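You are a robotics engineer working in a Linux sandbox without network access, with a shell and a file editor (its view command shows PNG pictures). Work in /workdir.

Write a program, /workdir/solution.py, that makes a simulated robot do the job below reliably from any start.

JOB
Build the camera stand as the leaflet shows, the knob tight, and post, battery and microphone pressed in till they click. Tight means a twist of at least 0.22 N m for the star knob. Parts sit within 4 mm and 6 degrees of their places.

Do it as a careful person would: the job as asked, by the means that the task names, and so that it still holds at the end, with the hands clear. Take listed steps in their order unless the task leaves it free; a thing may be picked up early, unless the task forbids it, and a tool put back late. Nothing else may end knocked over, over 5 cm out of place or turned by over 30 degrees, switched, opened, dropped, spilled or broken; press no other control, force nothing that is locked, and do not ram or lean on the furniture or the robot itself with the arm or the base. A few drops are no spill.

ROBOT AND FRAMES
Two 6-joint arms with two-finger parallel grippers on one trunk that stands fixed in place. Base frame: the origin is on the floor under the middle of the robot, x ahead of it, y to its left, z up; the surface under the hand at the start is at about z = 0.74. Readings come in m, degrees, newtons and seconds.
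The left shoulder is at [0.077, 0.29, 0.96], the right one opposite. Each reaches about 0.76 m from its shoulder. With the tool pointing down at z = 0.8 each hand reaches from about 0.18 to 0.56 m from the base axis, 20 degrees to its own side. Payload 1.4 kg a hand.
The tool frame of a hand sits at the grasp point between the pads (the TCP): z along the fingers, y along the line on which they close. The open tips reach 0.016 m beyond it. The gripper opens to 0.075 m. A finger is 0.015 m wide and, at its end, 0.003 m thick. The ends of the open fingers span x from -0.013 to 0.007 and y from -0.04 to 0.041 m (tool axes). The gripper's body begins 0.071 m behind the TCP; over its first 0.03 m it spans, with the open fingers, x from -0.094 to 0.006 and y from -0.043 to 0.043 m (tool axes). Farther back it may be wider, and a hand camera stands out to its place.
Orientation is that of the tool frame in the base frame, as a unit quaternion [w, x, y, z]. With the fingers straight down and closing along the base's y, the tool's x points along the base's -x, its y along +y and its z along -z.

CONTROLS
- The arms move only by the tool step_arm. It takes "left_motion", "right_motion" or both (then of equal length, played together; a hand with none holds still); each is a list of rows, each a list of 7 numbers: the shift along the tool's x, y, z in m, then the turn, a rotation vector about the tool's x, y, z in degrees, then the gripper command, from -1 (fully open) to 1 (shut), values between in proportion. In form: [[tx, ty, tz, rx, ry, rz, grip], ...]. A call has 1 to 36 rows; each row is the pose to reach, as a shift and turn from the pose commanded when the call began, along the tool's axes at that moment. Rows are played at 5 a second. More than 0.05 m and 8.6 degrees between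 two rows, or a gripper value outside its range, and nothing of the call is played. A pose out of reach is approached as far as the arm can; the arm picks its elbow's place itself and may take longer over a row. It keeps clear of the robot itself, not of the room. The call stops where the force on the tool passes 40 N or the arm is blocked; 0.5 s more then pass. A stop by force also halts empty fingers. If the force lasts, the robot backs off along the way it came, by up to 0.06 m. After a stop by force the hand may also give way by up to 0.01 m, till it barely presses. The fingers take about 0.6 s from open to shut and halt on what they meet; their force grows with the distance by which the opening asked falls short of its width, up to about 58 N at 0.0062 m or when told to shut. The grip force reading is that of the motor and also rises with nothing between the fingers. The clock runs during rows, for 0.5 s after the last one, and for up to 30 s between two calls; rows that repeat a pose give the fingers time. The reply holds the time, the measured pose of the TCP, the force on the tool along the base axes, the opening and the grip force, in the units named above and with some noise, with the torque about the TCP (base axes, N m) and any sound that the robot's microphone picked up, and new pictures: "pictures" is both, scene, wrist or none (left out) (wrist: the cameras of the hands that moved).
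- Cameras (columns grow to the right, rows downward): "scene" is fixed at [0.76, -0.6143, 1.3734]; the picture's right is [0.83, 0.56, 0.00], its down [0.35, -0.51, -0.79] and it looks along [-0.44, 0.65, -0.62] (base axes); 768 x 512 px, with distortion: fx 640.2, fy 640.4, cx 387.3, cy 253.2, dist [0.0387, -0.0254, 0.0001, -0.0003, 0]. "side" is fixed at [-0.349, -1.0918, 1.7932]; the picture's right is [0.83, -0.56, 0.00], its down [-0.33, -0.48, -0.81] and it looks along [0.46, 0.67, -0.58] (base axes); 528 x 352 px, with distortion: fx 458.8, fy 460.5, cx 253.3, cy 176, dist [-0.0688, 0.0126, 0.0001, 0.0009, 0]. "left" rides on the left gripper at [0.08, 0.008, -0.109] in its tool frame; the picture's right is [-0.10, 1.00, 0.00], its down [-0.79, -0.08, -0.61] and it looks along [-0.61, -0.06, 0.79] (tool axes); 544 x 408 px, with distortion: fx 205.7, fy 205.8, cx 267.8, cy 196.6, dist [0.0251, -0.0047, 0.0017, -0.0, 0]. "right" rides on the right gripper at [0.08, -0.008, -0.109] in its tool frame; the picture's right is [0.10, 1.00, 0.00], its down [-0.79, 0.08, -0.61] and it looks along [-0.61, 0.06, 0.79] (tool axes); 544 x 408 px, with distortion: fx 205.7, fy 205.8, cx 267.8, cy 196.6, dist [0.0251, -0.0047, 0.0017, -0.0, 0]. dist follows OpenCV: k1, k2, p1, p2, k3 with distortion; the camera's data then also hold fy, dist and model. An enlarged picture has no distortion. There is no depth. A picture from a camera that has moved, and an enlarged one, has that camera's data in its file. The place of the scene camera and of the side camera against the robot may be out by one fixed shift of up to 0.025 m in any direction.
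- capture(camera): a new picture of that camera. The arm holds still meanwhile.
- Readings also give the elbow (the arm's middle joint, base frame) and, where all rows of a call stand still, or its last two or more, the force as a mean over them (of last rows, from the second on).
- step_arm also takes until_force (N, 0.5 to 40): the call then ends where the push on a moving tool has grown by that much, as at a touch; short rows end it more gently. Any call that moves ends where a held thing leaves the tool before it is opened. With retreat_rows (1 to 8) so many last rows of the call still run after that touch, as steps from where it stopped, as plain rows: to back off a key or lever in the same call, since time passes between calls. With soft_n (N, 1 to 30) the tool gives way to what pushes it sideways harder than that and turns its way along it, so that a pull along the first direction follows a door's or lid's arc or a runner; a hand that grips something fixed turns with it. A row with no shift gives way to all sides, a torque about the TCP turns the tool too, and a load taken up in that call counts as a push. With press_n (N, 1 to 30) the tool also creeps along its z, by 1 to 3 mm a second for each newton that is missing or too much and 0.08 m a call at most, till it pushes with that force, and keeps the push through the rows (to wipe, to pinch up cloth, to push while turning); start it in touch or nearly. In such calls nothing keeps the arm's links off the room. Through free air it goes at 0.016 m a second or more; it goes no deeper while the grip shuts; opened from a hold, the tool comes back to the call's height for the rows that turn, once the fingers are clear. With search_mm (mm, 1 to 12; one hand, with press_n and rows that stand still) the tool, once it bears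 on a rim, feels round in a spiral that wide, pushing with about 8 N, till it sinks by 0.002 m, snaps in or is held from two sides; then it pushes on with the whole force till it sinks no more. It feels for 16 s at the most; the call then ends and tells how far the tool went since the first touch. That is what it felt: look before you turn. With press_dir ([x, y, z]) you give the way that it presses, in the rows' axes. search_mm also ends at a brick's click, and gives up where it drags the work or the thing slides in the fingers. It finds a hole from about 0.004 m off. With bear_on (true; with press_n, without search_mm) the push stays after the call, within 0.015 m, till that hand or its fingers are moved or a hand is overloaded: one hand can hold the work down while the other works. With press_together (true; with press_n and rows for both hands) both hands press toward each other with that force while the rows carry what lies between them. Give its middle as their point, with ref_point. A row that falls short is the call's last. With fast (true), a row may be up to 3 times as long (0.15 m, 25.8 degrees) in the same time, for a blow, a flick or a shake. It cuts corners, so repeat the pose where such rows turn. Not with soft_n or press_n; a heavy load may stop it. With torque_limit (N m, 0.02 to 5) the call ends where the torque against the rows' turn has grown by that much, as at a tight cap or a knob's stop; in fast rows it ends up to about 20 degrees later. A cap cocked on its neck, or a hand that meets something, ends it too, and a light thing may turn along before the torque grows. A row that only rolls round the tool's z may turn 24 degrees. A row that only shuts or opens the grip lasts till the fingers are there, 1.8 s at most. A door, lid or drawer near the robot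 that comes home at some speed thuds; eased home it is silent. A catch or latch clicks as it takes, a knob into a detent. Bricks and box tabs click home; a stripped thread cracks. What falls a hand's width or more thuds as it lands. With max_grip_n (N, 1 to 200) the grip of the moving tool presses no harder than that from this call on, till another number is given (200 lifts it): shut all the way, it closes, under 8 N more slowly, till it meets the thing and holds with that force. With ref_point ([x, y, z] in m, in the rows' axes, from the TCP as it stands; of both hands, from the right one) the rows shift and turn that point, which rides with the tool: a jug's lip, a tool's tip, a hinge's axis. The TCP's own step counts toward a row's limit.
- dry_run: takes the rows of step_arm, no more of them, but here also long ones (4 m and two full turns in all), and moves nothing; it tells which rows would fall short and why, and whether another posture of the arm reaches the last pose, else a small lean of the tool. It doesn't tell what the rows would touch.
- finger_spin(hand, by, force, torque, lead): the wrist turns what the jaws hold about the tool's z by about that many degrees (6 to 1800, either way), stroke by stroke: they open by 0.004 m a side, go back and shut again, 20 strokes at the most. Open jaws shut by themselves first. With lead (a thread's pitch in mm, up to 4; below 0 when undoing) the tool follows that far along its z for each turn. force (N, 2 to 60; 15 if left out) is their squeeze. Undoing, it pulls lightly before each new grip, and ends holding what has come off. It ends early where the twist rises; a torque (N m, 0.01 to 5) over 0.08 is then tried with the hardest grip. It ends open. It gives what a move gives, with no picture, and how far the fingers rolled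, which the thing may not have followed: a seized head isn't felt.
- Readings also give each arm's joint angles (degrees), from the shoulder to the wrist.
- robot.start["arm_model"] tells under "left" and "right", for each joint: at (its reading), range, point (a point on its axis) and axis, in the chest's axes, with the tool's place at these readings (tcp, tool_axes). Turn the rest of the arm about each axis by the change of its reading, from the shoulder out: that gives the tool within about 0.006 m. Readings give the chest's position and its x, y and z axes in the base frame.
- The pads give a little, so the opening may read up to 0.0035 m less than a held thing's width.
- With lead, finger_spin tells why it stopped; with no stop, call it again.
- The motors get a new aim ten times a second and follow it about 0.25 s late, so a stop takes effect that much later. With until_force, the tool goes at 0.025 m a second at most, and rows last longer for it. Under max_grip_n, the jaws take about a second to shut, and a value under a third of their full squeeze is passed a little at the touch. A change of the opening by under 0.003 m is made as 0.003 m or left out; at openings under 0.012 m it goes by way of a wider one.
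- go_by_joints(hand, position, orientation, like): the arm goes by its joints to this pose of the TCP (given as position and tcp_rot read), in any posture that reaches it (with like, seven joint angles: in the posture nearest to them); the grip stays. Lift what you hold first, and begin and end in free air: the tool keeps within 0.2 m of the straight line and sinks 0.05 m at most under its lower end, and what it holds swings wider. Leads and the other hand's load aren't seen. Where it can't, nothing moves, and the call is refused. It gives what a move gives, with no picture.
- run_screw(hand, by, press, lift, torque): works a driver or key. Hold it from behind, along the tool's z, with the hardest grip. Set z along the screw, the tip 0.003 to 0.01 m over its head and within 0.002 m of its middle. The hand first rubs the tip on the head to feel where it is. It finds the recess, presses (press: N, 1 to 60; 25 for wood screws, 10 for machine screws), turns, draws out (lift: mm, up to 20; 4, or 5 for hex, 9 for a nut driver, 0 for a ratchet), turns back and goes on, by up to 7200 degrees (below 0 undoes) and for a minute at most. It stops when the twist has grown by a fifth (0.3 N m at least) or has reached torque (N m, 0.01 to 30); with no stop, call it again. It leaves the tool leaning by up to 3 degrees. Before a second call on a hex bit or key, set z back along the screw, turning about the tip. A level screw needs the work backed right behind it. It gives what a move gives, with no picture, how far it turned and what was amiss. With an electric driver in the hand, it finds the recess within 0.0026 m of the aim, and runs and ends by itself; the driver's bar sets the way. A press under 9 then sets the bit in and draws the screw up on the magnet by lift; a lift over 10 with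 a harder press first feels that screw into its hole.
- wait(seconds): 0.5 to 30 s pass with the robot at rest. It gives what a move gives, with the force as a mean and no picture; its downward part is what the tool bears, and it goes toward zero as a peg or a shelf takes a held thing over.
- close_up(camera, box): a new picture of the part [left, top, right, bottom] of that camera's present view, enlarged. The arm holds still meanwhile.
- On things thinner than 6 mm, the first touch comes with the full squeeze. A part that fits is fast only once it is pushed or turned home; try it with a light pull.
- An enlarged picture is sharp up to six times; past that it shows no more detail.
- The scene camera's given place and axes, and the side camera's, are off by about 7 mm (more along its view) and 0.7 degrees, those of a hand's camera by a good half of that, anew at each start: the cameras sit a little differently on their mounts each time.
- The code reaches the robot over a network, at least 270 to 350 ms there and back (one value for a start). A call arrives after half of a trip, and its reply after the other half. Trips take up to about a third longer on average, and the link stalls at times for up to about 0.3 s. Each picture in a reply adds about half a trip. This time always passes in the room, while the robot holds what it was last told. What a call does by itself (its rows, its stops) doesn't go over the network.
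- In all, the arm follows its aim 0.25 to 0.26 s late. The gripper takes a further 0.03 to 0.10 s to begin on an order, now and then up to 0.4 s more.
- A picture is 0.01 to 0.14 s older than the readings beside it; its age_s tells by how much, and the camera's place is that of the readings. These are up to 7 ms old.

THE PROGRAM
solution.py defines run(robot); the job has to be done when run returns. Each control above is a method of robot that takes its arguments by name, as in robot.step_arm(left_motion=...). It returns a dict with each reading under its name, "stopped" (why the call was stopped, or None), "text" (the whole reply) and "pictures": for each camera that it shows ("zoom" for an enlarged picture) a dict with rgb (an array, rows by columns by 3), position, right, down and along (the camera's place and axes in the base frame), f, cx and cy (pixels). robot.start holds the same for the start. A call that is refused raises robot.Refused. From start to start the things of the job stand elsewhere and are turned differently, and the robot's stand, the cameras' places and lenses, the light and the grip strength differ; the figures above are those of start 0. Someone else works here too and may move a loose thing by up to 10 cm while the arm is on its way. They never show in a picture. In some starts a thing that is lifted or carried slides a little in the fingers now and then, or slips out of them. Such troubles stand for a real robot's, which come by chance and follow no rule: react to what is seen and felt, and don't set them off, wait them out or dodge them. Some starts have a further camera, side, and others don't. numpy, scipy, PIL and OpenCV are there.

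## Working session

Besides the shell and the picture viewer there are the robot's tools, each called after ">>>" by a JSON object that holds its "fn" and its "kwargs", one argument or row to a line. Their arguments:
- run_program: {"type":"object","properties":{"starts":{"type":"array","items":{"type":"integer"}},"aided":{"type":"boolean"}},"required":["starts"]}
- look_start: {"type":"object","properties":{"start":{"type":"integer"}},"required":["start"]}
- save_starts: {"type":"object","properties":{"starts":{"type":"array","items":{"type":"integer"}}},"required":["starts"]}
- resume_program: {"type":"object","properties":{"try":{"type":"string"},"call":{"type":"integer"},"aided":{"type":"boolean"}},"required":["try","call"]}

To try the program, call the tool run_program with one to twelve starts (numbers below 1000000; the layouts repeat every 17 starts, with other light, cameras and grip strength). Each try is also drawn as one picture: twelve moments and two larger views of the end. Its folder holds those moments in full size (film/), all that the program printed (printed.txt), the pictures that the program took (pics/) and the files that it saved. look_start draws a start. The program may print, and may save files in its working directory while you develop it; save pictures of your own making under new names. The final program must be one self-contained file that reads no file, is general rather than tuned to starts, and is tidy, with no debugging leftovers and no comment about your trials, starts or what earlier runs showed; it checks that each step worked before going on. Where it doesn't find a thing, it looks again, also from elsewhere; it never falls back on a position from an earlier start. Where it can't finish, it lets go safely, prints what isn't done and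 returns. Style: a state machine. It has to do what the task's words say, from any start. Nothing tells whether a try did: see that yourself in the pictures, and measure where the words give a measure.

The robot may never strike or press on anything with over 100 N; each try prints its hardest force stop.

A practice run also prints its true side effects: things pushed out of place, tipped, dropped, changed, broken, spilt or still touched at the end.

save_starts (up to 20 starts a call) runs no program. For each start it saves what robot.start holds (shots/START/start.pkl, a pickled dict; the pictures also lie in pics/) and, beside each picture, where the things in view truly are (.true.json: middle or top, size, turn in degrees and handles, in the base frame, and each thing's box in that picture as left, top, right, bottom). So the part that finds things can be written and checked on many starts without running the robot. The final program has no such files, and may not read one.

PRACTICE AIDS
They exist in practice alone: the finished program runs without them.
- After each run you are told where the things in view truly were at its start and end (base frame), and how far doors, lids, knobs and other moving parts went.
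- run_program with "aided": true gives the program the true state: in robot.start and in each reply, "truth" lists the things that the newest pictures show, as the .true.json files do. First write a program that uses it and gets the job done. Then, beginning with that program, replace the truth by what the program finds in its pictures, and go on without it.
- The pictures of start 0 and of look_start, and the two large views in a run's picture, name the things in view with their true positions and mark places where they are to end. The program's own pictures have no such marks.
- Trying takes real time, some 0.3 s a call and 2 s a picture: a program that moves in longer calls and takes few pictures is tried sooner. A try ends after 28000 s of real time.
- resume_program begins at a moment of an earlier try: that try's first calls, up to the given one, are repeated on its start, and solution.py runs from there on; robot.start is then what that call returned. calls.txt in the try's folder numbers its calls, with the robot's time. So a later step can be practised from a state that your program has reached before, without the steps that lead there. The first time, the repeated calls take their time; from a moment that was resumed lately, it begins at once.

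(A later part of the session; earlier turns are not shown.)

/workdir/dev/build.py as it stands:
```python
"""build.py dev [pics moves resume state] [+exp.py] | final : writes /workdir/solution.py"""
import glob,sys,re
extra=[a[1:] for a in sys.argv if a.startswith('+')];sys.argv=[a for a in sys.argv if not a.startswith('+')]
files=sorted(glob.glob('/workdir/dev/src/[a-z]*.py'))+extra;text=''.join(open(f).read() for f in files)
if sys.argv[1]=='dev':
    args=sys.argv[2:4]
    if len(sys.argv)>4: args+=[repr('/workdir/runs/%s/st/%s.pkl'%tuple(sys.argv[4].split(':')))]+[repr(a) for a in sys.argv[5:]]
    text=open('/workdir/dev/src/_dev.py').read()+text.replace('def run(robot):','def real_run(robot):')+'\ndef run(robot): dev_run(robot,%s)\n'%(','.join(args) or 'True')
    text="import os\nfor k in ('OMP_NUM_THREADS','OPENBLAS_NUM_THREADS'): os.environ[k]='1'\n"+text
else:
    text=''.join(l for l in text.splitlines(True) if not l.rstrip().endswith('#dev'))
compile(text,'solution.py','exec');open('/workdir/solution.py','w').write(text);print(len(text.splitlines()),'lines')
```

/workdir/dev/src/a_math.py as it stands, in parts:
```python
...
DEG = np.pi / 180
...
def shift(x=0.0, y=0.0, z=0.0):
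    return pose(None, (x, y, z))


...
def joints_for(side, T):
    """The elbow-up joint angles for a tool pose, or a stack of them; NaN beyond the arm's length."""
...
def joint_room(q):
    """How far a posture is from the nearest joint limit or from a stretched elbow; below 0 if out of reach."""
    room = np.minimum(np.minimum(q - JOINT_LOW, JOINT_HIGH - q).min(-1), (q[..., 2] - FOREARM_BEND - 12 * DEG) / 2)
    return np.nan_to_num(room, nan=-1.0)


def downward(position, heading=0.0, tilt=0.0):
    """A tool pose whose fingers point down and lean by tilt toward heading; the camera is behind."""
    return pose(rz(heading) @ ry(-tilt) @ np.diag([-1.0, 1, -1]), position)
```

```bash
cd /workdir/dev; cat src/d_view.py; cat x4.py; cat ed.py; cat base.py
```

```text
# ---------------------------------------------------------------- pictures

def gradients_of(image, blur, valid=None):
    """The colour gradients of an image, and the strength that grain alone gives."""
    smooth = cv2.GaussianBlur(image, (0, 0), blur)
    gx, gy = (cv2.Sobel(smooth, cv2.CV_32F, *d, scale=0.125) for d in ((1, 0), (0, 1)))
    strength = np.sqrt((gx[::2, ::2] ** 2 + gy[::2, ::2] ** 2).sum(2))
    if valid is not None and valid[::2, ::2].any():
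        strength = strength[valid[::2, ::2]]
    return gx, gy, max(float(np.percentile(strength, 35)), 0.025)


def edges_of(gx, gy, grain):
    """For eight directions, how much each pixel looks like an edge across that direction."""
    xx, yy, xy = (np.einsum("ijk,ijk->ij", a, b) for a, b in ((gx, gx), (gy, gy), (gx, gy)))
    energy = xx + yy + np.float32(1e-9)
    strength = energy / (energy + np.float32((3 * grain + 0.06) ** 2))
    maps = []
    for a in np.arange(8, dtype=np.float32) * np.float32(np.pi / 8):
        share = (xx * np.cos(a) ** 2 + yy * np.sin(a) ** 2 + xy * np.sin(2 * a)) / energy
        maps.append(cv2.GaussianBlur(strength * (np.square(share * share) - np.float32(0.2)), (0, 0), 0.7))
    return np.array(maps)


def direction_bins(normals):
    return np.round(np.arctan2(normals[:, 1], normals[:, 0]) / (np.pi / 8)).astype(int) % 8


class View:
    """One picture without distortion, with its colour gradients at several scales."""

    def __init__(self, picture):
        rgb = np.asarray(picture["rgb"], np.uint8)
        self.f = float(picture["f"])
        self.centre = np.array([picture["cx"], picture["cy"]], float)
        if "dist" in picture and np.any(picture["dist"]):
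            lens = np.array([[self.f, 0, self.centre[0]], [0, picture.get("fy", self.f), self.centre[1]], [0, 0, 1]])
            ideal = np.array([[self.f, 0, self.centre[0]], [0, self.f, self.centre[1]], [0, 0, 1]])
            maps = cv2.initUndistortRectifyMap(lens, np.array(picture["dist"], float), None, ideal,
                                               rgb.shape[1::-1], cv2.CV_32FC1)
            rgb = cv2.remap(rgb, *maps, cv2.INTER_CUBIC, borderMode=cv2.BORDER_REPLICATE)
        self.rgb, self.size = rgb, np.array(rgb.shape[1::-1])
        u, _, v = np.linalg.svd(np.array([picture["right"], picture["down"], picture["along"]], float).T)
        self.stated_pose = pose(u @ v, picture["position"])
        self.images = [np.sqrt(rgb.astype(np.float32) + 4)]
        self.gradients, self.edge_maps, self.tint_maps = {}, {}, {}
        self.colours = np.log(cv2.GaussianBlur(rgb.astype(np.float32), (0, 0), 1.0) + 8)
        self.white = None

    def project(self, points):
        return self.centre + self.f * points[..., :2] / np.maximum(points[..., 2:], 1e-3)

    def ray(self, pixel):
        return np.r_[(np.asarray(pixel, float) - self.centre) / self.f, 1.0]

    def inside(self, pixels, border=3):
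        return ((pixels > border) & (pixels < self.size - 1 - border)).all(-1)

    def at(self, image, pixels):
        u, v = np.clip(np.round(pixels).astype(int), 0, self.size - 1).T
        return image[v, u]

    def tint_map(self, tint):
        """How well each pixel's colour, taken against the table's, agrees with a tint."""
        if tint not in self.tint_maps:
            red, green, blue = np.moveaxis(self.colours - self.white, 2, 0)
            bright = (red + green + blue) / 3
            off = np.hypot(red - green - tint[0], blue - green - tint[1]) / (0.1 + 0.4 * np.hypot(*tint[:2]))
            within = np.clip(np.minimum(bright - tint[2], tint[3] - bright) / 0.2 + 0.5, 0, 1)
            self.tint_maps[tint] = (within / (1 + off ** 6)).astype(np.float32)
        return self.tint_maps[tint]

    def image(self, level):
        """The picture at half the size per level."""
        while len(self.images) <= level:
            self.images.append(cv2.pyrDown(self.images[-1]))
        return self.images[level]

    def gradient(self, level):
        if level not in self.gradients:
            self.gradients[level] = gradients_of(self.image(level), 0.9 if level == 0 else 0.5)
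        return self.gradients[level]

    def edge_map(self, level):
        if level not in self.edge_maps:
            self.edge_maps[level] = edges_of(*self.gradient(level))
        return self.edge_maps[level]

    def edges_near(self, pixels, normals, level, reach):
        """For each pixel the likeliest edge along its normal: its offset in pixels and how clear it is."""
        gx, gy, grain = self.gradient(level)
        steps = np.arange(-reach - 1, reach + 1.1, 0.5)
        tangents = normals[:, ::-1] * [-1, 1]
        line = pixels[:, None] / 2 ** level + steps[:, None] * normals[:, None]
        sx = sy = 0
        for slide in (-1.5, 0, 1.5):
            at = (line + slide * tangents[:, None]).astype(np.float32)
            sx = sx + cv2.remap(gx, at, None, cv2.INTER_LINEAR) / 3
            sy = sy + cv2.remap(gy, at, None, cv2.INTER_LINEAR) / 3
        across = np.linalg.norm(sx * normals[:, None, :1] + sy * normals[:, None, 1:], axis=2)
        straight = across ** 2 / ((sx * sx + sy * sy).sum(2) + 1e-9)
        before, here, after = across[:, :-2], across[:, 1:-1], across[:, 2:]
        merit = ((here >= before) & (here > after)) * np.sqrt(here) * straight[:, 1:-1] ** 2
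        merit = merit * np.exp(-0.5 * (steps[1:-1] / (0.6 * reach)) ** 2)
        rows, best = np.arange(len(pixels)), merit.argmax(1)
        a, b, c = before[rows, best], here[rows, best], after[rows, best]
        offset = steps[1:-1][best] + 0.25 * (a - c) / np.minimum(a - 2 * b + c, -1e-9)
        clear = (merit[rows, best] > 0) * b * b / (b * b + (2 * grain + 0.03) ** 2) * straight[rows, best + 1] ** 2
        return np.clip(offset, -reach - 1, reach + 1) * 2 ** level, clear


class Match:
    """Fits a shape's edges to a picture. Poses are those of the shape in the camera's frame."""

    def __init__(self, view, shape, blockers=(), tint=None):
        self.view, self.shape, self.blockers, self.tint, self.padded = view, shape, blockers, tint, {}

    def unblocked(self, points):
        """Which of the points, given in the camera's frame, are in the picture with no other thing before them."""
        seen = self.view.inside(self.view.project(points)) & (points[:, 2] > 0.02)
        for shape, back, margin in self.blockers:
            if seen.any():
                seen[seen] = ~shape.hides(back[:3, 3], apply(back, points[seen]), margin)
        return seen

    def tint_share(self, T):
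        """How much of the shape's picture has the thing's colour."""
        points = apply(T, self.shape.inner)
        pixels = self.view.project(points[self.unblocked(points)])
        return float(self.view.at(self.view.tint_map(self.tint), pixels).mean()) if len(pixels) > 3 else 1.0

    def shows_accent(self, T, spots, tint):
        points = apply(T, spots)
        pixels = self.view.project(points[self.unblocked(points)])
        near = cv2.dilate(self.view.tint_map(tint), np.ones((3, 3)))
        return len(pixels) > 1 and self.view.at(near, pixels).mean() > 0.4

    def samples(self, T, most=500):
        """The edge points in sight, their pixels and normals, and which are outlines."""
        points, along, is_outline, seen = self.shape.contour(inv(T)[:3, 3])
        self.possible = max(int(seen.sum()), 1)
        placed = apply(T, points)
        pixels = self.view.project(placed)
        seen[seen] = self.unblocked(placed[seen])
        self.in_sight = int(seen.sum())
        keep = np.flatnonzero(seen)
        if len(keep) > most:
            keep = keep[np.linspace(0, len(keep) - 1, most).astype(int)]
        ahead = self.view.project(placed[keep] + 1e-4 * along[keep] @ T[:3, :3].T)
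        normals = unit(ahead - pixels[keep])[:, ::-1] * [1, -1]
        return points[keep], pixels[keep], normals, is_outline[keep]

    def slopes(self, T, points, normals):
        """Pixels along each normal per unit of the shape's twist."""
        placed = apply(T, points)
        depth = placed[:, 2:]
        g = self.view.f / depth * np.c_[normals, -(normals * placed[:, :2] / depth).sum(1)] @ T[:3, :3]
        return np.c_[g, np.cross(points, g)]

    def level_for(self, T, pixel_size):
        """The coarsest level at which a pixel covers no more than pixel_size on the shape."""
        per_metre = self.view.f / max(apply(T, self.shape.middle)[2], 0.05)
        return int(np.clip(np.floor(np.log2(pixel_size * per_metre)), 0, 4))

    def slide(self, T, level, reach):
        """The best shift of the shape across the picture, within reach pixels: its merit and the pose."""
        points, pixels, normals, is_outline = self.samples(T, 160)
        if len(points) < 12:
            return -1.0, T
        r = int(np.ceil(reach / 2 ** level))
        if (level, r) not in self.padded:
            tinted = self.tint and np.pad(self.view.tint_map(self.tint)[::2 ** level, ::2 ** level], r + 1)
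            self.padded = {(level, r): (np.pad(self.view.edge_map(level), ((0, 0), (r + 1,) * 2, (r + 1,) * 2)), tinted)}
        padded, tinted = self.padded[level, r]
        cells = np.round(pixels / 2 ** level).astype(int) + 1
        total = np.zeros((2 * r + 1, 2 * r + 1), np.float32)
        for (u, v), b, twice in zip(cells, direction_bins(normals), is_outline):
            total += padded[b, v:v + 2 * r + 1, u:u + 2 * r + 1] * np.float32(1 + twice)
        grid = np.arange(-r, r + 1) / max(r, 1)
        total = total / (len(points) + is_outline.sum() + 10) - 0.04 * (grid[:, None] ** 2 + grid ** 2)
        if self.tint:
            inner = self.view.project(apply(T, self.shape.inner[::len(self.shape.inner) // 24 + 1]))
            cells = np.round(inner[self.view.inside(inner, 2 ** level)] / 2 ** level).astype(int) + 1
            for u, v in cells:
                total += 0.25 / len(cells) * tinted[v:v + 2 * r + 1, u:u + 2 * r + 1]
        v, u = np.unravel_index(total.argmax(), total.shape)
        middle = apply(T, points.mean(0))
        seen_at = self.view.project(middle) + np.array([u - r, v - r]) * 2 ** level
        return float(total[v, u]), shift(*(self.view.ray(seen_at) * middle[2] - middle)) @ T

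    def refine(self, T, expected, covariance, coarsest, finest):
        """Draws the pose T onto the edges, held toward the expected pose by its covariance.

        A seventh unknown lets the outline swell or shrink a little, as blur and bevels make it do.
        """
        stiffness = np.linalg.inv(covariance)
        information = pull = None
        for level in [*range(coarsest, finest - 1, -1), finest]:
            for reach in (3, 2):
                points, pixels, normals, is_outline = self.samples(T)
                if len(points) < 12:
                    return None
                offset, clear = self.view.edges_near(pixels, normals, level, reach)
                per_mm = self.view.f * MM / apply(T, points)[:, 2]
                swelling = is_outline * np.hypot(0.25 * 2 ** level, 0.07 * per_mm)
                J = np.c_[self.slopes(T, points, normals), swelling]
                scatter = np.hypot(0.45 * 2 ** level, per_mm * np.where(is_outline, 0.08, 0.22))
                weight = clear / scatter ** 2 * min(0.4, 16 / max(clear.sum(), 1))
                drift, step = untwist(inv(expected) @ T), np.zeros(7)
                for width in (4, 3, 2, 2):
                    w = weight / (1 + ((offset - J @ step) / (width * scatter)) ** 2) ** 2
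                    H, g = J.T @ (w[:, None] * J), J.T @ (w * offset)
                    coupling = H[6, :6] / (H[6, 6] + 1)
                    information, pull = H[:6, :6] - np.outer(H[6, :6], coupling), g[:6] - coupling * g[6]
                    step[:6] = np.linalg.solve(information + stiffness, pull - stiffness @ drift)
                    step[6] = g[6] / (H[6, 6] + 1) - coupling @ step[:6]
                T = T @ twist(step[:6])
        hits = clear * np.exp(-0.5 * ((offset - J @ step) / (1.5 * scatter)) ** 2)
        share = 1.0 + is_outline
        drift = untwist(inv(expected) @ T)
        return Fit(T, information, pull - information @ step[:6], float((hits * share).sum() / share.sum()),
                   self.in_sight / self.possible, float(np.sqrt(drift @ stiffness @ drift)), self.in_sight)

    def locate(self, expected, covariance, turns=(0.0,)):
        """The best fit within what the covariance allows, also trying these turns about the shape's z."""
        middle = self.shape.middle
        placed = apply(expected, middle)
        if placed[2] < 0.03:
            return None
        across = np.vstack([self.slopes(expected, middle[None], n[None]) for n in np.eye(2)])
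        doubt = across @ covariance @ across.T
        reach = min(3 * np.sqrt(np.linalg.eigvalsh(doubt)[-1]), 0.3 * self.view.size[0])
        level = self.level_for(expected, np.clip(self.shape.radius / 14, 1.4 * MM, 2.6 * MM))
        finest = self.level_for(expected, 0.3 * MM)
        rest = covariance - covariance @ across.T @ np.linalg.solve(doubt, across @ covariance)
        starts = [expected @ pose(rz(a)) for a in turns]
        pixel = 2 ** level * placed[2] / self.view.f
        starts = [T @ twist(d) for T in starts for d in self.variations(expected, rest, pixel, 45 // len(turns))]
        if len(starts) > 1 or reach > 1.5 * 2 ** level:
            ranked = sorted((self.slide(T, level, reach) for T in starts), key=lambda r: -r[0])
            starts = []
            for merit, T in ranked:
                if merit > 0.7 * ranked[0][0] and len(starts) < 3 and all(
                        np.abs(self.view.project(apply(T, self.shape.corners))
                               - self.view.project(apply(S, self.shape.corners))).max() > 3 * 2 ** level
                        for S in starts):
                    starts.append(T)
        fits = []
        for T in starts:
            turn = min(turns, key=lambda a: abs(wrap(a - yaw_of(inv(expected) @ T))))
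            fits.append(self.refine(T, expected @ pose(rz(turn)), covariance, level, finest))
        return max((f for f in fits if f), key=lambda f: f.score - 0.003 * f.surprise ** 2, default=None)

    def variations(self, T, covariance, pixel, most):
        """Twists that cover the covariance in steps which deform the shape's picture by some three pixels."""
        corners = self.shape.corners[::3]
        J = np.vstack([self.slopes(T, corners, np.tile(n, (len(corners), 1))) for n in np.eye(2)])
        J *= apply(T, self.shape.middle)[2] / self.view.f / pixel / np.sqrt(len(corners))
        values, vectors = np.linalg.eigh(covariance)
        root = vectors * np.sqrt(np.maximum(values, 0))
        _, effects, ways = np.linalg.svd(J @ root, full_matrices=False)
        grid = np.zeros((1, 6))
        for k, effect in enumerate(effects[:4]):
            count = int(min(2.5 * effect / 2.5 + 0.3, 5))
            steps = np.arange(-count, count + 1) * max(2.5 / max(effect, 1e-9), 0.5)
            grid = (grid[:, None] + steps[:, None] * ways[k]).reshape(-1, 6)
        return grid[np.argsort((grid ** 2).sum(1))[:max(most, 1)]] @ root.T


class Fit:
    """A fitted pose, with the information and the remaining pull of the edges on its twist."""

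    def __init__(self, T, information, pull, score, share_seen, surprise, count):
        self.pose, self.information, self.pull = T, information, pull
        self.score, self.share_seen, self.surprise, self.count = score, share_seen, surprise, count

    def covariance(self):
        return np.linalg.inv(self.information + np.linalg.inv(spread(200, 200, 200, 100, 100, 100)))


class Overhead:
    """A picture laid flat on level planes over the table, where a resting part looks the same everywhere."""

    CELL, RIM = 3 * MM, 48
    GRID = np.stack(np.meshgrid(np.arange(0.12, 0.84, CELL), np.arange(-0.5, 0.54, CELL), [TABLE]), -1)[:, :, 0]

    def __init__(self, view, eye, blockers):
        self.view, self.eye, self.layers = view, eye, {}
        coarse = apply(inv(eye), self.GRID[::3, ::3] + 0.012 * Z)
        seen = Match(view, None, [(*b[:2], b[2] + 4 * MM) for b in blockers]).unblocked(coarse.reshape(-1, 3)).reshape(coarse.shape[:2])
        self.open = np.kron(seen, np.ones((3, 3), np.float32))[:self.GRID.shape[0], :self.GRID.shape[1]]
        depth = np.median(coarse[seen][:, 2]) if seen.any() else 1.0
        self.level = int(np.clip(np.round(np.log2(0.8 * self.CELL * view.f / depth)), 0, 4))

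    def layer(self, height, tint=None):
        """The edge maps on the plane at this height, or the map of a tint."""
        key = round(height / (4 * MM)), tint
        if key not in self.layers:
            pixels = self.view.project(apply(inv(self.eye), self.GRID + key[0] * 4 * MM * Z))
            valid = self.view.inside(pixels)
            pixels = pixels.clip(-9, 9999).astype(np.float32)
            if tint:
                maps = cv2.remap(self.view.tint_map(tint), pixels, None, cv2.INTER_LINEAR)[None]
            else:
                flat = cv2.remap(self.view.image(self.level), pixels / 2 ** self.level, None, cv2.INTER_LINEAR,
                                 borderMode=cv2.BORDER_REPLICATE)
                maps = edges_of(*gradients_of(flat, 0.5, valid))
            self.layers[key] = np.pad(maps * (valid * self.open), ((0, 0), (self.RIM,) * 2, (self.RIM,) * 2))
        return self.layers[key]

    def merits(self, part, rest):
        """For each cell, how well the part in this resting pose fits there at its best yaw, and that yaw."""
        shape, (rows, columns) = part.shape, self.open.shape
        points, along, _, seen = shape.contour(apply(inv(rest), 2 * Z))
        points, along = apply(rest, points[seen]), along[seen] @ rest[:3, :3].T
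        upper = np.flatnonzero(points[:, 2] > 4 * MM)
        upper = upper[np.linspace(0, len(upper) - 1, min(len(upper), 56)).astype(int)]
        points, normals = points[upper], np.cross(along[upper], Z)
        inner = apply(rest, shape.inner[np.linspace(0, len(shape.inner) - 1, 17).astype(int)])
        tinted, in_sight = self.layer(np.median(inner[:, 2]), part.tint)[0], np.pad(self.open, self.RIM)
        around = np.vstack([points + 11 * MM * normals, points - 11 * MM * normals]) * [1, 1, 0]
        around = around[~shape.hides(apply(inv(rest), 2 * Z), apply(inv(rest), around), 8 * MM)]
        around = around[np.linspace(0, len(around) - 1, 20).astype(int)]
        bare = self.layer(np.median(inner[:, 2]), TABLE_TINT)[0] * (1 - part.stands_out * tinted) + 0.6 * (1 - in_sight)
        if part.accent:
            spots = apply(rest, part.accent[0])
            accent = cv2.dilate(self.layer(spots[0, 2], part.accent[1])[0], np.ones((3, 3)))

        def gather(maps, places):
            total = np.zeros((rows, columns), np.float32)
            for image, (u, v) in zip(maps, np.round(places[:, :2] / self.CELL).astype(int) + self.RIM):
                total += image[v:v + rows, u:u + columns]
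            return total / len(places)

        period = 2 * np.pi / (len(part.turns) if abs(rest[2, 2]) > 0.9 else 1)
        best, yaws = np.full((rows, columns), -1, np.float32), np.zeros((rows, columns))
        for yaw in np.linspace(0, period, int(period * max(shape.radius / (7 * MM), 5)), endpoint=False):
            R = rz(yaw).T
            edges = gather([self.layer(z)[b] for z, b in zip(points[:, 2], direction_bins(normals @ R))], points @ R)
            share = np.maximum(gather([in_sight] * len(inner), inner @ R), 0.7)
            merit = (edges + 0.08) * (0.25 + gather([tinted] * len(inner), inner @ R) / share) / share
            merit *= np.minimum(gather([bare] * len(around), around @ R) + 0.15, 1) ** 2
            if part.accent:
                merit *= 0.3 + gather([accent] * len(spots), spots @ R)
            yaws[merit > best] = yaw
            best = np.maximum(best, merit)
        return best, yaws

def _exp(self):
    h, b, s = self.hands, self.belief, 'right'
    h.set_opening(s, 0.0445)
    pts = lambda: np.vstack([finger_points(0.0445), HAND_BALLS])
    for hd, tl in ((60, -30), (60, -42), (60, -50), (60, -58), (60, -66), (-10, 52), (-10, 60), (-10, 68)):
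        T = downward((0.40, -0.27, 0) if tl < 0 else (0.52, -0.3, 0), hd*DEG, tl*DEG)
        B = placed_balls(T, pts()); T = shift(z=TABLE - (B[:, 2]-B[:, 3]).min()) @ T
        try:
            h.move(s, [h.joints(s, shift(z=0.09) @ T)], 0.5)
            self.sight.overview(s)
            h.line(s, shift(z=0.025) @ T, 0.3, rock=True); e0 = untwist(inv(shift(z=0.025) @ T) @ b.where(s))
            h.line(s, shift(z=-0.008) @ T, 0.06, rock=True)
            W = b.where(s); B = placed_balls(W, pts()); k = np.argmin(B[:, 2]-B[:, 3])
            trace('tilt', tl, 'free err', e0[:3]*1e3, 'down', W[:3, :3].T @ -Z, 'h %.1f' % ((W[2, 3]-TABLE)*1e3), 'model gap %.1f' % ((B[k, 2]-B[k, 3]-TABLE)*1e3), pts()[k]*1e3, h.forces[s], h.torques[s])
            h.line(s, shift(z=0.09) @ T, 0.4)
        except Mishap as e: trace(tl, e)
Builder.exp = _exp
def sub(f,*pairs):
    p='/workdir/dev/src/'+f;s=open(p).read()
    for a,b in zip(pairs[::2],pairs[1::2]):
        assert s.count(a)==1,(f,s.count(a),a[:80]);s=s.replace(a,b)
    open(p,'w').write(s)
def between(f,a,b,new):
    p='/workdir/dev/src/'+f;s=open(p).read();assert s.count(a)==1,(f,s.count(a),a);i=s.index(a);j=s.index(b,i) if b else len(s)
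    open(p,'w').write(s[:i]+new+s[j:])
import sys,glob,pickle,time,os
for f in sorted(glob.glob('/workdir/dev/src/*.py')): exec(compile(open(f).read(),f,'exec'))
np.set_printoptions(precision=2,suppress=True,linewidth=200)
sys.path.insert(0,'/workdir');from tile import tile
def true_pose(truth,n):
    t=[t for t in truth if t['name']==TRUE[n][0]]
    if not t: return None
    return pose(rz(t[0]['yaw']*DEG),t[0]['centre'])@shift(*-np.array(TRUE[n][1])*MM)
def overlay(view,m,T,gamma=0.7,im=None):
    if im is None: im=np.ascontiguousarray((255*(view.rgb/255.)**gamma).astype(np.uint8))
    _,px,n,o=m.samples(T,3000)
    for p,k in zip(px,o): cv2.circle(im,tuple(np.round(p*16).astype(int)),14,(0,255,0) if k else (0,255,255),-1,cv2.LINE_AA,4)
    return im
def mount0(h):
    s=SIDE[h];R=np.array([[0.097*s,0.9953,0],[-0.7871,0.0767*s,-0.612],[-0.6091,0.0594*s,0.7909]]).T;u,_,v=np.linalg.svd(R);return pose(u@v,[0.08,-0.008*s,-0.109])
def plot(x,y,w=300,h=200,label=''):
    im=np.full((h,w,3),255,np.uint8);x=np.array(x,float);y=np.array(y,float)
    u=10+(x-x.min())/(np.ptp(x)+1e-9)*(w-20);v=h-14-(y-y.min())/(np.ptp(y)+1e-9)*(h-34)
    P=np.c_[u,v].round().astype(np.int32);cv2.polylines(im,[P],False,(120,120,255),1,cv2.LINE_AA)
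    for p in P: cv2.circle(im,tuple(map(int,p)),2,(0,0,0),-1)
    cv2.putText(im,f'{label} y {y.min():.2f}..{y.max():.2f} x {np.ptp(x):.2f}',(25,12),0,.4,(200,0,0),1,cv2.LINE_AA);cv2.rectangle(im,(0,0),(w-1,h-1),(0,0,0))
    return im
import json
def shot(s):
    st=pickle.load(open(f'/workdir/shots/{s}/start.pkl','rb'));tr={}
    for f in glob.glob(f'/workdir/shots/{s}/pics/*.true.json'):
        for t in json.load(open(f))['things']: tr[t['name']]=t
    return st,list(tr.values())
def load(run,call):
    class Rb: pass
    TRACE['robot']=Rb()
    return Un(open(f'/workdir/runs/{run}/st/{call}.pkl','rb')).load()[0]
```

```bash
cd /workdir/dev; sed -i '1s/.*/from contextlib import suppress\nfrom itertools import product/' src/a_math.py; head -4 src/a_math.py; python3 build.py dev False False 014_start1:66 exp +x4.py
```

```text
from contextlib import suppress
from itertools import product

import cv2
2693 lines
```

>>> {"fn": "resume_program", "kwargs": {
  "try": "014_start1",
  "call": 66
}}

```text
start 1: the program ran to its end; ended at 186 s after 21 calls; force stops 0; side effects: none; picture: runs/018_start1/film.png
truly, at the start (base frame, m): stand plate middle [0.439, 0.068, 0.76], turned -89.0 degrees; ring lamp middle [0.581, 0.158, 0.75], turned 93.0 degrees; square spacer middle [0.287, 0.274, 0.754], turned 108.0 degrees; camera arm middle [0.291, 0.051, 0.75], turned 82.0 degrees; video camera middle [0.587, -0.118, 0.78], turned -48.0 degrees; square post middle [0.581, 0.353, 0.838], turned -86.0 degrees; star knob middle [0.392, 0.23, 0.753], turned -75.0 degrees; camera battery middle [0.374, -0.082, 0.75], turned 89.0 degrees; microphone middle [0.388, 0.329, 0.75], turned 81.0 degrees; swap box left lid wing middle [0.324, -0.351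, 0.741], turned to 0.0 degrees (shut 90.0, open 0.0); swap box left back ear middle [0.314, -0.466, 0.741], turned to 0.0 degrees (shut 90.0, open 0.0); swap box lid middle [0.44, -0.354, 0.741], turned to 0.0 degrees (shut 90.0, open 0.0); swap box back wall middle [0.44, -0.465, 0.741], turned to -0.0 degrees (shut 90.0, open 0.0); post block middle [0.548, 0.351, 0.757], turned -86.0 degrees; swap box lid flap middle [0.44, -0.248, 0.741], turned to 0.0 degrees (shut 90.0, open 0.0); swap box left side middle [0.314, -0.582, 0.741], turned to 0.0 degrees (shut 90.0, open 0.0)
truly, at the end (base frame, m): stand plate middle [0.439, 0.068, 0.76], turned -89.0 degrees; ring lamp middle [0.581, 0.158, 0.75], turned 93.0 degrees; square spacer middle [0.287, 0.274, 0.754], turned 108.0 degrees; camera arm middle [0.291, 0.051, 0.75], turned 82.0 degrees; video camera middle [0.587, -0.118, 0.78], turned -48.0 degrees; square post middle [0.438, 0.143, 0.842], turned -90.0 degrees; star knob middle [0.392, 0.23, 0.753], turned -75.0 degrees; camera battery middle [0.374, -0.082, 0.75], turned 89.0 degrees; microphone middle [0.388, 0.329, 0.75], turned 81.0 degrees; swap box right lid wing middle [0.56, -0.354, 0.742], turned to 0.0 degrees (shut 90.0, open 0.0); swap box lid flap middle [0.445, -0.249, 0.742], turned to 0.0 degrees (shut 90.0, open 0.0); swap box lid middle [0.444, -0.356, 0.741], turned to -0.0 degrees (shut 90.0, open 0.0); swap box right back ear middle [0.569, -0.469, 0.742], turned to 0.0 degrees (shut 90.0, open 0.0); swap box back wall middle [0.443, -0.467, 0.741], turned to -0.0 degrees (shut 90.0, open 0.0); swap box left lid wing middle [0.328, -0.351, 0.742], turned to 0.0 degrees (shut 90.0, open 0.0); swap box left back ear middle [0.317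, -0.466, 0.742], turned to 0.0 degrees (shut 90.0, open 0.0)
truly, parts that move: swap box left lid wing turns from 90 (shut) to 0 (open) degrees: 0 at the start, 0 to 0 on the way, 0 at the end; swap box left back ear turns from 90 (shut) to 0 (open) degrees: 0 at the start, 0 to 0 on the way, 0 at the end; swap box lid turns from 90 (shut) to 0 (open) degrees: 0 at the start, 0 to 0 on the way, -0 at the end; swap box back wall turns from 90 (shut) to 0 (open) degrees: -0 at the start, -0 to -0 on the way, -0 at the end; swap box lid flap turns from 90 (shut) to 0 (open) degrees: 0 at the start, 0 to 0 on the way, 0 at the end; swap box left side turns from 90 (shut) to 0 (open) degrees: 0 at the start, 0 to 0 on the way, 0 at the end; swap box right lid wing turns from 90 (shut) to 0 (open) degrees: 0 at the start, 0 to 0 on the way, 0 at the end; swap box right back ear turns from 90 (shut) to 0 (open) degrees: 0 at the start, 0 to 0 on the way, 0 at the end
```

```bash
cd /workdir; grep -v '^[0-9]*   fit' runs/018_start1/log.txt | cut -c1-260 | tail -40
```

```text
0 == _exp lamp call 66
128 tilt -30 free err [-0.35  0.77  2.21] down [-0.52 -0.    0.85] h 21.0 model gap 5.1 [ -4.15 -23.51  14.5    1.26] [-0.5  1.4  5.1] [ 0.01 -0.02  0.02]
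131 -42 out of reach
131 -50 out of reach
131 -58 out of reach
131 -66 out of reach
150 tilt 52 free err [-0.38 -1.87  1.68] down [ 0.81 -0.    0.58] h 17.7 model gap -4.6 [  87.   -7. -117.   20.] [-0.1 -0.4  3. ] [-0.04  0.01 -0.02]
167 tilt 60 free err [ 0.83 -0.07  0.74] down [0.87 0.   0.5 ] h 30.6 model gap -6.2 [  87.    7. -117.   20.] [-1.7 -0.3  3.4] [0.1  0.32 0.07]
183 tilt 68 free err [ 0.95 -0.46  0.44] down [0.93 0.   0.37] h 51.7 model gap -5.4 [  87.    7. -117.   20.] [-1.8  1.1  6.1] [0.09 0.84 0.04]
186 cpu 2 real 88 rss 108
```

```bash
cd /workdir/dev; cat > /tmp/q.py <<'E'
exec(open('/workdir/dev/base.py').read())
for pos in ((0.42,-0.17),(0.3,-0.2),(0.45,-0.2)):
  for hd in (90,75,-90,-75,60,-60,0):
    o=[]
    for tl in (0,-15,-30,-42,-50,-58,-66,-74):
        r=min(joint_room(joints_for('right',downward((*pos,z),hd*DEG,tl*DEG))) for z in (0.76,0.86))
        o.append(round(r/DEG))
    print(pos,hd,o)
E
python3 /tmp/q.py
```

```text
(0.42, -0.17) 90 [31, 22, 11, 1, -8, -18, -57, -57]
(0.42, -0.17) 75 [30, 16, 0, -16, -57, -57, -57, -57]
(0.42, -0.17) -90 [15, 21, 26, 31, 34, 30, 23, 15]
(0.42, -0.17) -75 [30, 34, 32, 28, 24, 19, 11, -1]
(0.42, -0.17) 60 [29, 11, -11, -57, -57, -57, -57, -57]
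(0.42, -0.17) -60 [32, 27, 19, 11, 4, -4, -14, -57]
(0.42, -0.17) 0 [28, 5, -57, -57, -57, -57, -57, -57]
(0.3, -0.2) 90 [40, 33, 25, 16, 10, 4, -3, -11]
(0.3, -0.2) 75 [40, 30, 18, 9, 2, -5, -12, -19]
(0.3, -0.2) -90 [15, 24, 33, 36, 39, 33, 27, 21]
(0.3, -0.2) -75 [30, 39, 41, 37, 34, 29, 22, 13]
(0.3, -0.2) 60 [40, 27, 14, 3, -4, -12, -19, -26]
(0.3, -0.2) -60 [40, 38, 32, 26, 21, 15, 8, 0]
(0.3, -0.2) 0 [39, 25, 10, -1, -9, -16, -24, -31]
(0.45, -0.2) 90 [29, 22, 12, 2, -6, -16, -57, -57]
(0.45, -0.2) 75 [27, 15, -1, -19, -57, -57, -57, -57]
(0.45, -0.2) -90 [20, 26, 32, 36, 35, 31, 24, 17]
(0.45, -0.2) -75 [30, 29, 25, 19, 14, 7, -2, -15]
(0.45, -0.2) 60 [26, 8, -18, -57, -57, -57, -57, -57]
(0.45, -0.2) -60 [29, 21, 11, 1, -8, -19, -57, -57]
(0.45, -0.2) 0 [24, -2, -57, -57, -57, -57, -57, -57]
```

View /workdir/runs/018_start1/film.png

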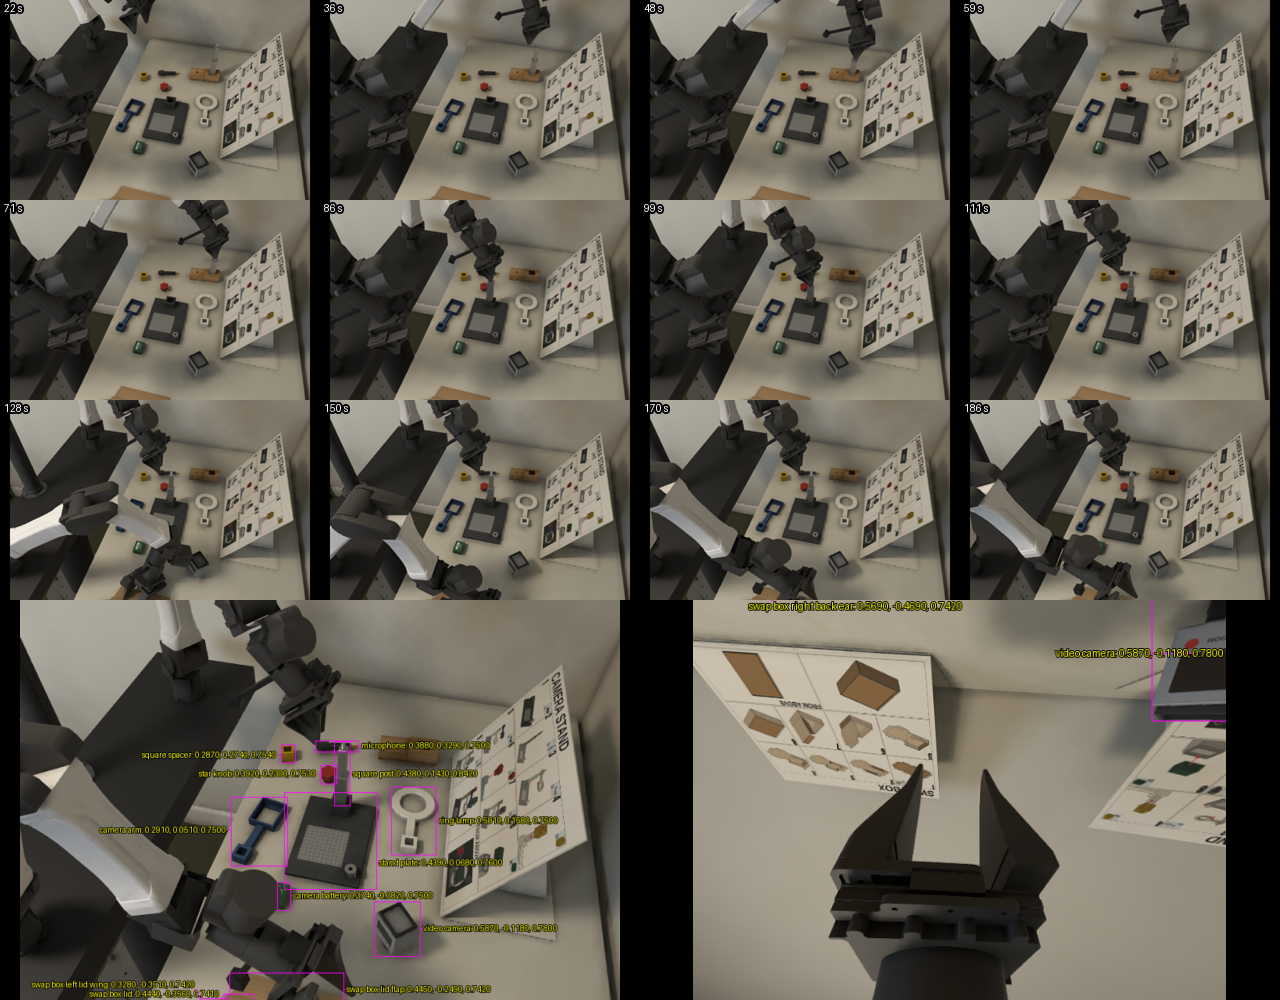

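```bash
cd /workdir/dev; python3 - <<'E'
s=open('x4.py').read()
s=s.replace("((60, -30), (60, -42), (60, -50), (60, -58), (60, -66), (-10, 52), (-10, 60), (-10, 68))","((-80, 0), (-80, 20), (-80, -15), (-80, -30), (-80, -40), (-80, -47), (-80, -54), (-80, -61), (-83, -68), (-85, -75))")
s=s.replace("(0.40, -0.27, 0) if tl < 0 else (0.52, -0.3, 0)","(0.46, -0.11, 0)").replace("shift(z=0.025)","shift(z=0.03)").replace("z=-0.008","z=-0.006")
open('x4.py','w').write(s)
E
python3 build.py dev False False 014_start1:66 exp +x4.py
```

```text
2693 lines
```

>>> {"fn": "resume_program", "kwargs": {
  "try": "014_start1",
  "call": 66
}}

```text
start 1: the program ran to its end; ended at 285 s after 51 calls; force stops 0; side effects: none; picture: runs/019_start1/film.png
truly, at the start (base frame, m): stand plate middle [0.439, 0.068, 0.76], turned -89.0 degrees; ring lamp middle [0.581, 0.158, 0.75], turned 93.0 degrees; square spacer middle [0.287, 0.274, 0.754], turned 108.0 degrees; camera arm middle [0.291, 0.051, 0.75], turned 82.0 degrees; video camera middle [0.587, -0.118, 0.78], turned -48.0 degrees; square post middle [0.581, 0.353, 0.838], turned -86.0 degrees; star knob middle [0.392, 0.23, 0.753], turned -75.0 degrees; camera battery middle [0.374, -0.082, 0.75], turned 89.0 degrees; microphone middle [0.388, 0.329, 0.75], turned 81.0 degrees; swap box left lid wing middle [0.324, -0.351, 0.741], turned to 0.0 degrees (shut 90.0, open 0.0); swap box left back ear middle [0.314, -0.466, 0.741], turned to 0.0 degrees (shut 90.0, open 0.0); swap box lid middle [0.44, -0.354, 0.741], turned to 0.0 degrees (shut 90.0, open 0.0); swap box back wall middle [0.44, -0.465, 0.741], turned to -0.0 degrees (shut 90.0, open 0.0); post block middle [0.548, 0.351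, 0.757], turned -86.0 degrees; swap box lid flap middle [0.44, -0.248, 0.741], turned to 0.0 degrees (shut 90.0, open 0.0); swap box left side middle [0.314, -0.582, 0.741], turned to 0.0 degrees (shut 90.0, open 0.0)
truly, at the end (base frame, m): stand plate middle [0.439, 0.068, 0.76], turned -89.0 degrees; ring lamp middle [0.581, 0.158, 0.75], turned 93.0 degrees; square spacer middle [0.287, 0.274, 0.754], turned 108.0 degrees; camera arm middle [0.291, 0.051, 0.75], turned 82.0 degrees; video camera middle [0.587, -0.118, 0.78], turned -48.0 degrees; square post middle [0.438, 0.143, 0.842], turned -90.0 degrees; star knob middle [0.392, 0.23, 0.753], turned -75.0 degrees; camera battery middle [0.374, -0.082, 0.75], turned 89.0 degrees; microphone middle [0.388, 0.329, 0.75], turned 81.0 degrees; swap box lid flap middle [0.44, -0.248, 0.742], turned to -0.0 degrees (shut 90.0, open 0.0); swap box lid middle [0.44, -0.355, 0.742], turned to 0.0 degrees (shut 90.0, open 0.0); swap box right lid wing middle [0.556, -0.351, 0.742], turned to -0.0 degrees (shut 90.0, open 0.0); swap box left lid wing middle [0.324, -0.351, 0.742], turned to -0.0 degrees (shut 90.0, open 0.0); post block middle [0.547, 0.351, 0.757], turned -86.0 degrees; stand leaflet middle [0.749, 0.159, 0.873], turned -89.0 degrees; swap box back wall middle [0.44, -0.466, 0.741], turned to -0.0 degrees (shut 90.0, open 0.0)
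truly, parts that move: swap box left lid wing turns from 90 (shut) to 0 (open) degrees: 0 at the start, 0 to 0 on the way, -0 at the end; swap box left back ear turns from 90 (shut) to 0 (open) degrees: 0 at the start, 0 to 0 on the way, 0 at the end; swap box lid turns from 90 (shut) to 0 (open) degrees: 0 at the start, 0 to 0 on the way, 0 at the end; swap box back wall turns from 90 (shut) to 0 (open) degrees: -0 at the start, -0 to -0 on the way, -0 at the end; swap box lid flap turns from 90 (shut) to 0 (open) degrees: 0 at the start, 0 to 0 on the way, -0 at the end; swap box left side turns from 90 (shut) to 0 (open) degrees: 0 at the start, 0 to 0 on the way, 0 at the end; swap box right lid wing turns from 90 (shut) to 0 (open) degrees: 0 at the start, 0 to 0 on the way, -0 at the end; swap box right back ear turns from 90 (shut) to 0 (open) degrees: 0 at the start, 0 to 0 on the way, 0 at the end
```

```bash
cd /workdir; grep -v '^[0-9]*   fit' runs/019_start1/log.txt | cut -c1-260 | tail -40
```

```text
0 == _exp lamp call 66
130 tilt 0 free err [-0.24 -1.74  2.34] down [-0. -0.  1.] h 14.0 model gap -1.8 [  5.6  -23.65  14.5    1.4 ] [-0.5 -0.3  3. ] [-0.06  0.04  0.01]
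148 tilt 20 free err [0.44 1.31 1.64] down [ 0.34 -0.01  0.94] h 15.7 model gap -1.5 [  5.6  -23.65  14.5    1.4 ] [1.2 2.4 2.1] [-0.03  0.13  0.  ]
166 tilt -15 free err [-2.01 -0.81  3.83] down [-0.27  0.    0.96] h 15.6 model gap -0.7 [-4.15 23.51 14.5   1.26] [-0.4 -0.6  2.6] [-0.06  0.08  0.05]
183 tilt -30 free err [-1.39  0.53  2.19] down [-0.51 -0.    0.86] h 15.6 model gap -0.3 [ -4.15 -23.51  14.5    1.26] [-0.9 -1.7  3. ] [-0.03  0.03  0.01]
199 tilt -40 free err [-2.11 -1.02  2.55] down [-0.65  0.    0.76] h 18.5 model gap 3.5 [-4.15 23.51 14.5   1.26] [ 0.1 -1.4  4.5] [-0.58  0.09 -0.01]
216 tilt -47 free err [-2.5  -0.31  2.12] down [-0.75 -0.01  0.67] h 32.3 model gap 10.2 [-89. -40. -76.   6.] [ 0.6 -0.2  6.9] [-0.71  0.13 -0.04]
232 tilt -54 free err [-1.42  0.43  1.13] down [-0.83 -0.    0.56] h 44.8 model gap 8.1 [-89. -40. -76.   6.] [-4.6 -0.9  7.6] [-0.75 -0.21 -0.31]
249 tilt -61 free err [-1.16 -0.45 -0.26] down [-0.89 -0.    0.46] h 56.5 model gap 6.2 [-89. -40. -76.   6.] [-0.7 -1.7  5. ] [-0.52 -0.04 -0.16]
265 tilt -68 free err [-1.36 -0.41 -0.46] down [-0.94 -0.    0.35] h 67.8 model gap 4.4 [-89. -40. -76.   6.] [ 1.7 -1.5  3.7] [-0.43  0.06  0.05]
282 tilt -75 free err [-1.51  0.11  0.34] down [-0.97  0.    0.23] h 77.2 model gap 1.7 [-89.  40. -76.   6.] [-2.8 -0.1  4.4] [-0.26  0.03 -0.05]
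284 cpu 4 real 177 rss 144
```

```bash
cd /workdir/dev; cat s1.py p1.py ins.py lg.sh; grep -h 'seated' ../runs/014*/log.txt | sort -k3,3 | cut -c1-90
```

```text
from base import *
from collections import Counter as C
run,call,name=sys.argv[1:4];b=load(run,call);P=b.planner;bl=b.belief
if name not in bl: bl.lost.discard(name)
G=Grasps(PARTS[name]);here=bl.where(name);ok=np.flatnonzero(G.suit(here));TRACE['why']=1
print(name,apply(here,PARTS[name].shape.centre),yaw_of(here)/DEG,len(ok))
for side in SIDE:
  rm=P.room(side,(),True);rows=[]
  for k in ok:
    for sk in np.radians([0,-20,20,-35,35]):
        T=askew(here@G.poses[k],sk);st=rm.strain(T)
        if np.isfinite(st):
            c=rm.close_quarters(name,T,G.widths[k],opening_for(G.widths[k],T,sk),LIFT);w=min(rm.why,key=rm.why.get)
            rows.append((round(np.degrees(np.arccos(-T[2,2]))),round(sk/DEG),round(float(st),1),'ok %.1f'%c if np.isfinite(c) else w+' %.0f'%(rm.why[w]*1e3),k))
  print(side,len(rows),C((r[0],r[1],r[3].split()[0]) for r in rows).most_common(40))
from base import *
def world(s):
    st,tr=shot(s);b=Belief()
    for h in SIDE: b.add_arm(h,PERCHES[h][0])
    for s2 in range(s%17,51,17):
      tr=shot(s2)[1]
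      for n in PARTS:
        W=true_pose(tr,n)
        if W is None or n in b: continue
        if n=='microphone':
            t=[t for t in tr if t['name']=='microphone'][0];R=PARTS[n].rests[0];ax=R[:3,2]
            W=pose(rz(MICS[s%17]*DEG-np.arctan2(ax[1],ax[0])),(0,0,TABLE))@R;W[:2,3]+=(np.array(t['centre'])-apply(W,(0,0,0.049)))[:2]
        b.put(n,None,W,spread(1,1,1,1,1,1))
    P=Planner(b);P.ground.note_parts([apply(b.where(n),PARTS[n].shape.corners) for n in PARTS]);P.ground.bare[:]=1;b.attach('post','block');return b,P
MICS=dict(zip([0,1,2,3,9,10,11,12,13,14,15,16],[-132,-163,-69,-89,-157,5,10,-53,-19,16,-100,-23]))
for l in open('/workdir/dev/mics.txt'):
    import re;MICS[int(l.split()[0])]=int(re.search(r', (-?\d+)\)',l).group(1)) if ')' in l else 0
def dbg(rm,tag,op,load=None):
    TRACE['why']=1;o=[]
    for T,a,t in rm.last_route[0]:
        rm.gaps(rm.joints(T),op,load);k=sorted(rm.why,key=rm.why.get)[:2];o.append(f'{(T[:3,3]*1e3).round()} '+' '.join(f'{x} {rm.why[x]*1e3:.0f}' for x in k))
    print('   ',tag,rm.side,rm.last_route[1],*o);TRACE['why']=0
def both(rm,a,b,op,load=None):
    global tight
    r=rm.route(a,b,op,load)
    if r is None: tight+=1;r=rm.route(a,b,op,load,TIGHT,500)
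    return r
tight=0
def carry(b,P,n,p):
    tl=lambda T:round(np.degrees(np.arccos(-T[2,2])))
    rm=P.room(p.side,(),True);A=p.pick(b.where(n));op=p.opening(b.where(n));W=p.spot if p.spot is not None else rm.seat(n)@p.likeness;B=W@p.grasp
    line=f' {p.side[0].upper()}{tl(A)}>{tl(B)}'+('s' if p.spot is not None else '')+('k' if p.skew else '')
    r1=both(rm,b.joints[p.side],rm.joints(rm.way_out(A,op)),op)
    if not r1: dbg(rm,'r1',op)
    up=P.lift_for(n);rm.things.pop(n);load=apply(inv(p.grasp),PARTS[n].skin)
    r2=both(rm,rm.joints(shift(z=up)@A),rm.joints(shift(z=LIFT if p.spot is not None else PARTS[n].clear+HOVER)@B),p.width,load)
    if not r2: dbg(rm,'r2',p.width,load)
    b.put(n,None,W,spread(1,1,1,1,1,1));rm=P.room(p.side,(),True);op=opening_for(p.width,B);r3=both(rm,rm.joints(rm.way_out(B,op)),b.joints[p.side],op)
    if not r3: dbg(rm,'r3',op)
    return line+('' if r1 and r2 and r3 and max(map(len,(r1,r2,r3)))<4 else '('+''.join('X' if r is None else str(len(r)) for r in (r1,r2,r3))+')')
if __name__=='__main__':
  G={}
  for s in map(int,sys.argv[1].split(',')):
    b,P=world(s);P.grasps=G;line=f'{s}';t=time.time()
    if len(sys.argv)>2: TRACE['file']=sys.stdout
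    for i,n in enumerate(STEPS):
        if i and P.plan(n,seated=STEPS[:i]) is None:
            p=P.plan(n,seated=STEPS[:i],early=True);line+=f' early {n[:4]}'+(carry(b,P,n,p) if p else ' NONE')
    line+=' %.0fs'%(time.time()-t);t=time.time()
    for n in STEPS:
        line+=f' |{n[:2]}'
        for _ in range(4):
            p=P.plan(n)
            if p is None: line+=' NONE';break
            line+=carry(b,P,n,p)
            if p.spot is None: break
        b.put(n,None,P.room('left').seat(n),spread(1,1,1,1,1,1))
    print(line,'tight',tight,'%.0fs'%(time.time()-t),flush=True)
import sys,glob,re
for f in sorted(sum((glob.glob(f'/workdir/runs/{p}/log.txt') for p in sys.argv[1:]),[])):
    o=f.split('/')[3]+' ';
    for l in open(f):
        w=l.split()
        if len(w)<2: continue
        if w[1]=='==' and w[2]=='choose': o+=' |'+w[3][:2]+' '
        if w[1]=='pick' : o+='p'
        if w[1]=='==' and w[2]=='set_down': o+='D'
        if w[1]=='==' and w[2]=='align': o+='A'
        if w[1]=='sunk': v=[float(x) for x in re.findall(r'-?[\d.]+(?:e-?\d+)?',l.split('[')[1])];o+='S%.0f'%((v[0]**2+v[1]**2)**.5)
        if w[1]=='wiggled': o+='w'
        if w[1]=='!!': o+='!'
        if w[1]=='DONE': o+=' DONE '+w[0]
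    print(re.sub(r'(\|.. )(.*?)(?= \|)',lambda m:m.group(0),o))
#!/bin/bash
# lg.sh RUN from to [extra-exclude] : condensed log between sim times
awk -v a=$2 -v b=$3 '$1>=a && $1<=b' /workdir/runs/$1/log.txt | grep -v "${4:-^[0-9]*   fit\| mv .*w[0-9.]*$}" | grep -v 'guesses\|^[0-9]* mark\| belief \|route .* 1.0 60 [0-9]\|  carry True' | cut -c1-${W:-170}
297 seated arm [-0.27  0.02 -0.97] [-0.31  2.44 -0.21]
302 seated arm [ 0.04 -0.09 -0.14] [ 0.36  2.1  -0.08]
361 seated arm [-0.7  -0.08  1.37] [ 0.35  1.66 -0.  ]
445 seated arm [ 0.06 -0.15  0.88] [ 0.32  2.01 -0.42]
768 seated battery [0.04 0.54 1.6 ] [-1.11  0.57  0.48]
850 seated battery [0.05 0.41 2.22] [ 0.45  0.53 -0.04]
912 seated battery [-1.08 -0.05  2.22] [-0.13  1.83  0.42]
916 seated battery [-0.36  0.29  0.85] [0.44 0.75 0.3 ]
711 seated camera [ 2.12 -0.01  2.59] [ 0.32 -0.01 -0.56]
778 seated camera [0.16 0.38 0.54] [-0.04  0.03  0.25]
855 seated camera [-0.59  0.75  2.33] [ 0.35 -0.53  0.23]
857 seated camera [0.2  0.69 1.49] [ 0.62 -0.14 -0.03]
349 seated knob [-0.86  0.35  6.47] [-0.35 -0.71 -0.27]
353 seated knob [ 0.61 -0.02  6.26] [-0.06  0.45  0.29]
414 seated knob [-0.94 -0.8   7.34] [0.25 0.12 0.06]
492 seated knob [ 0.26 -1.13  7.64] [0.04 0.14 0.05]
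172 seated lamp [ 0.02 -0.07  0.83] [-0.94  1.81  0.38]
176 seated lamp [-0.4   0.12  0.76] [ 1.28  2.17 -0.42]
179 seated lamp [-0.95  0.48  1.3 ] [-0.35  1.89 -0.08]
318 seated lamp [-1.04 -0.45 -0.36] [ 0.22  2.18 -0.44]
808 seated lamp [-1.56  0.07  3.24] [-1.05  2.17 -0.32]
1043 seated microphone [ 0.1   0.04 -0.14] [ 0.04 -0.1  -0.91]
1085 seated microphone [0.91 0.02 0.18] [-0.36 -0.47 -0.65]
877 seated microphone [1.05 0.14 0.03] [-0.52 -0.63  0.56]
106 seated post [-0.01  0.04  1.83] [-0.07  0.04 -0.6 ]
109 seated post [-0.28  0.12  0.57] [ 0.01  0.01 -0.08]
238 seated post [-0.17  0.17  0.51] [-0.17  0.02  0.15]
83 seated post [-1.1  -0.15  0.89] [-0.18  0.53 -0.11]
87 seated post [ 0.05 -0.    0.99] [ 0.01 -0.19  0.17]
224 seated spacer [-0.8  -0.37  0.61] [ 0.29  0.54 -0.54]
238 seated spacer [ 0.74 -0.1   1.87] [-0.44 -0.9   0.15]
243 seated spacer [-0.51 -0.17  0.25] [-1.54  2.04  0.29]
372 seated spacer [-0.5  -0.07  0.55] [ 0.22  1.86 -0.02]
```

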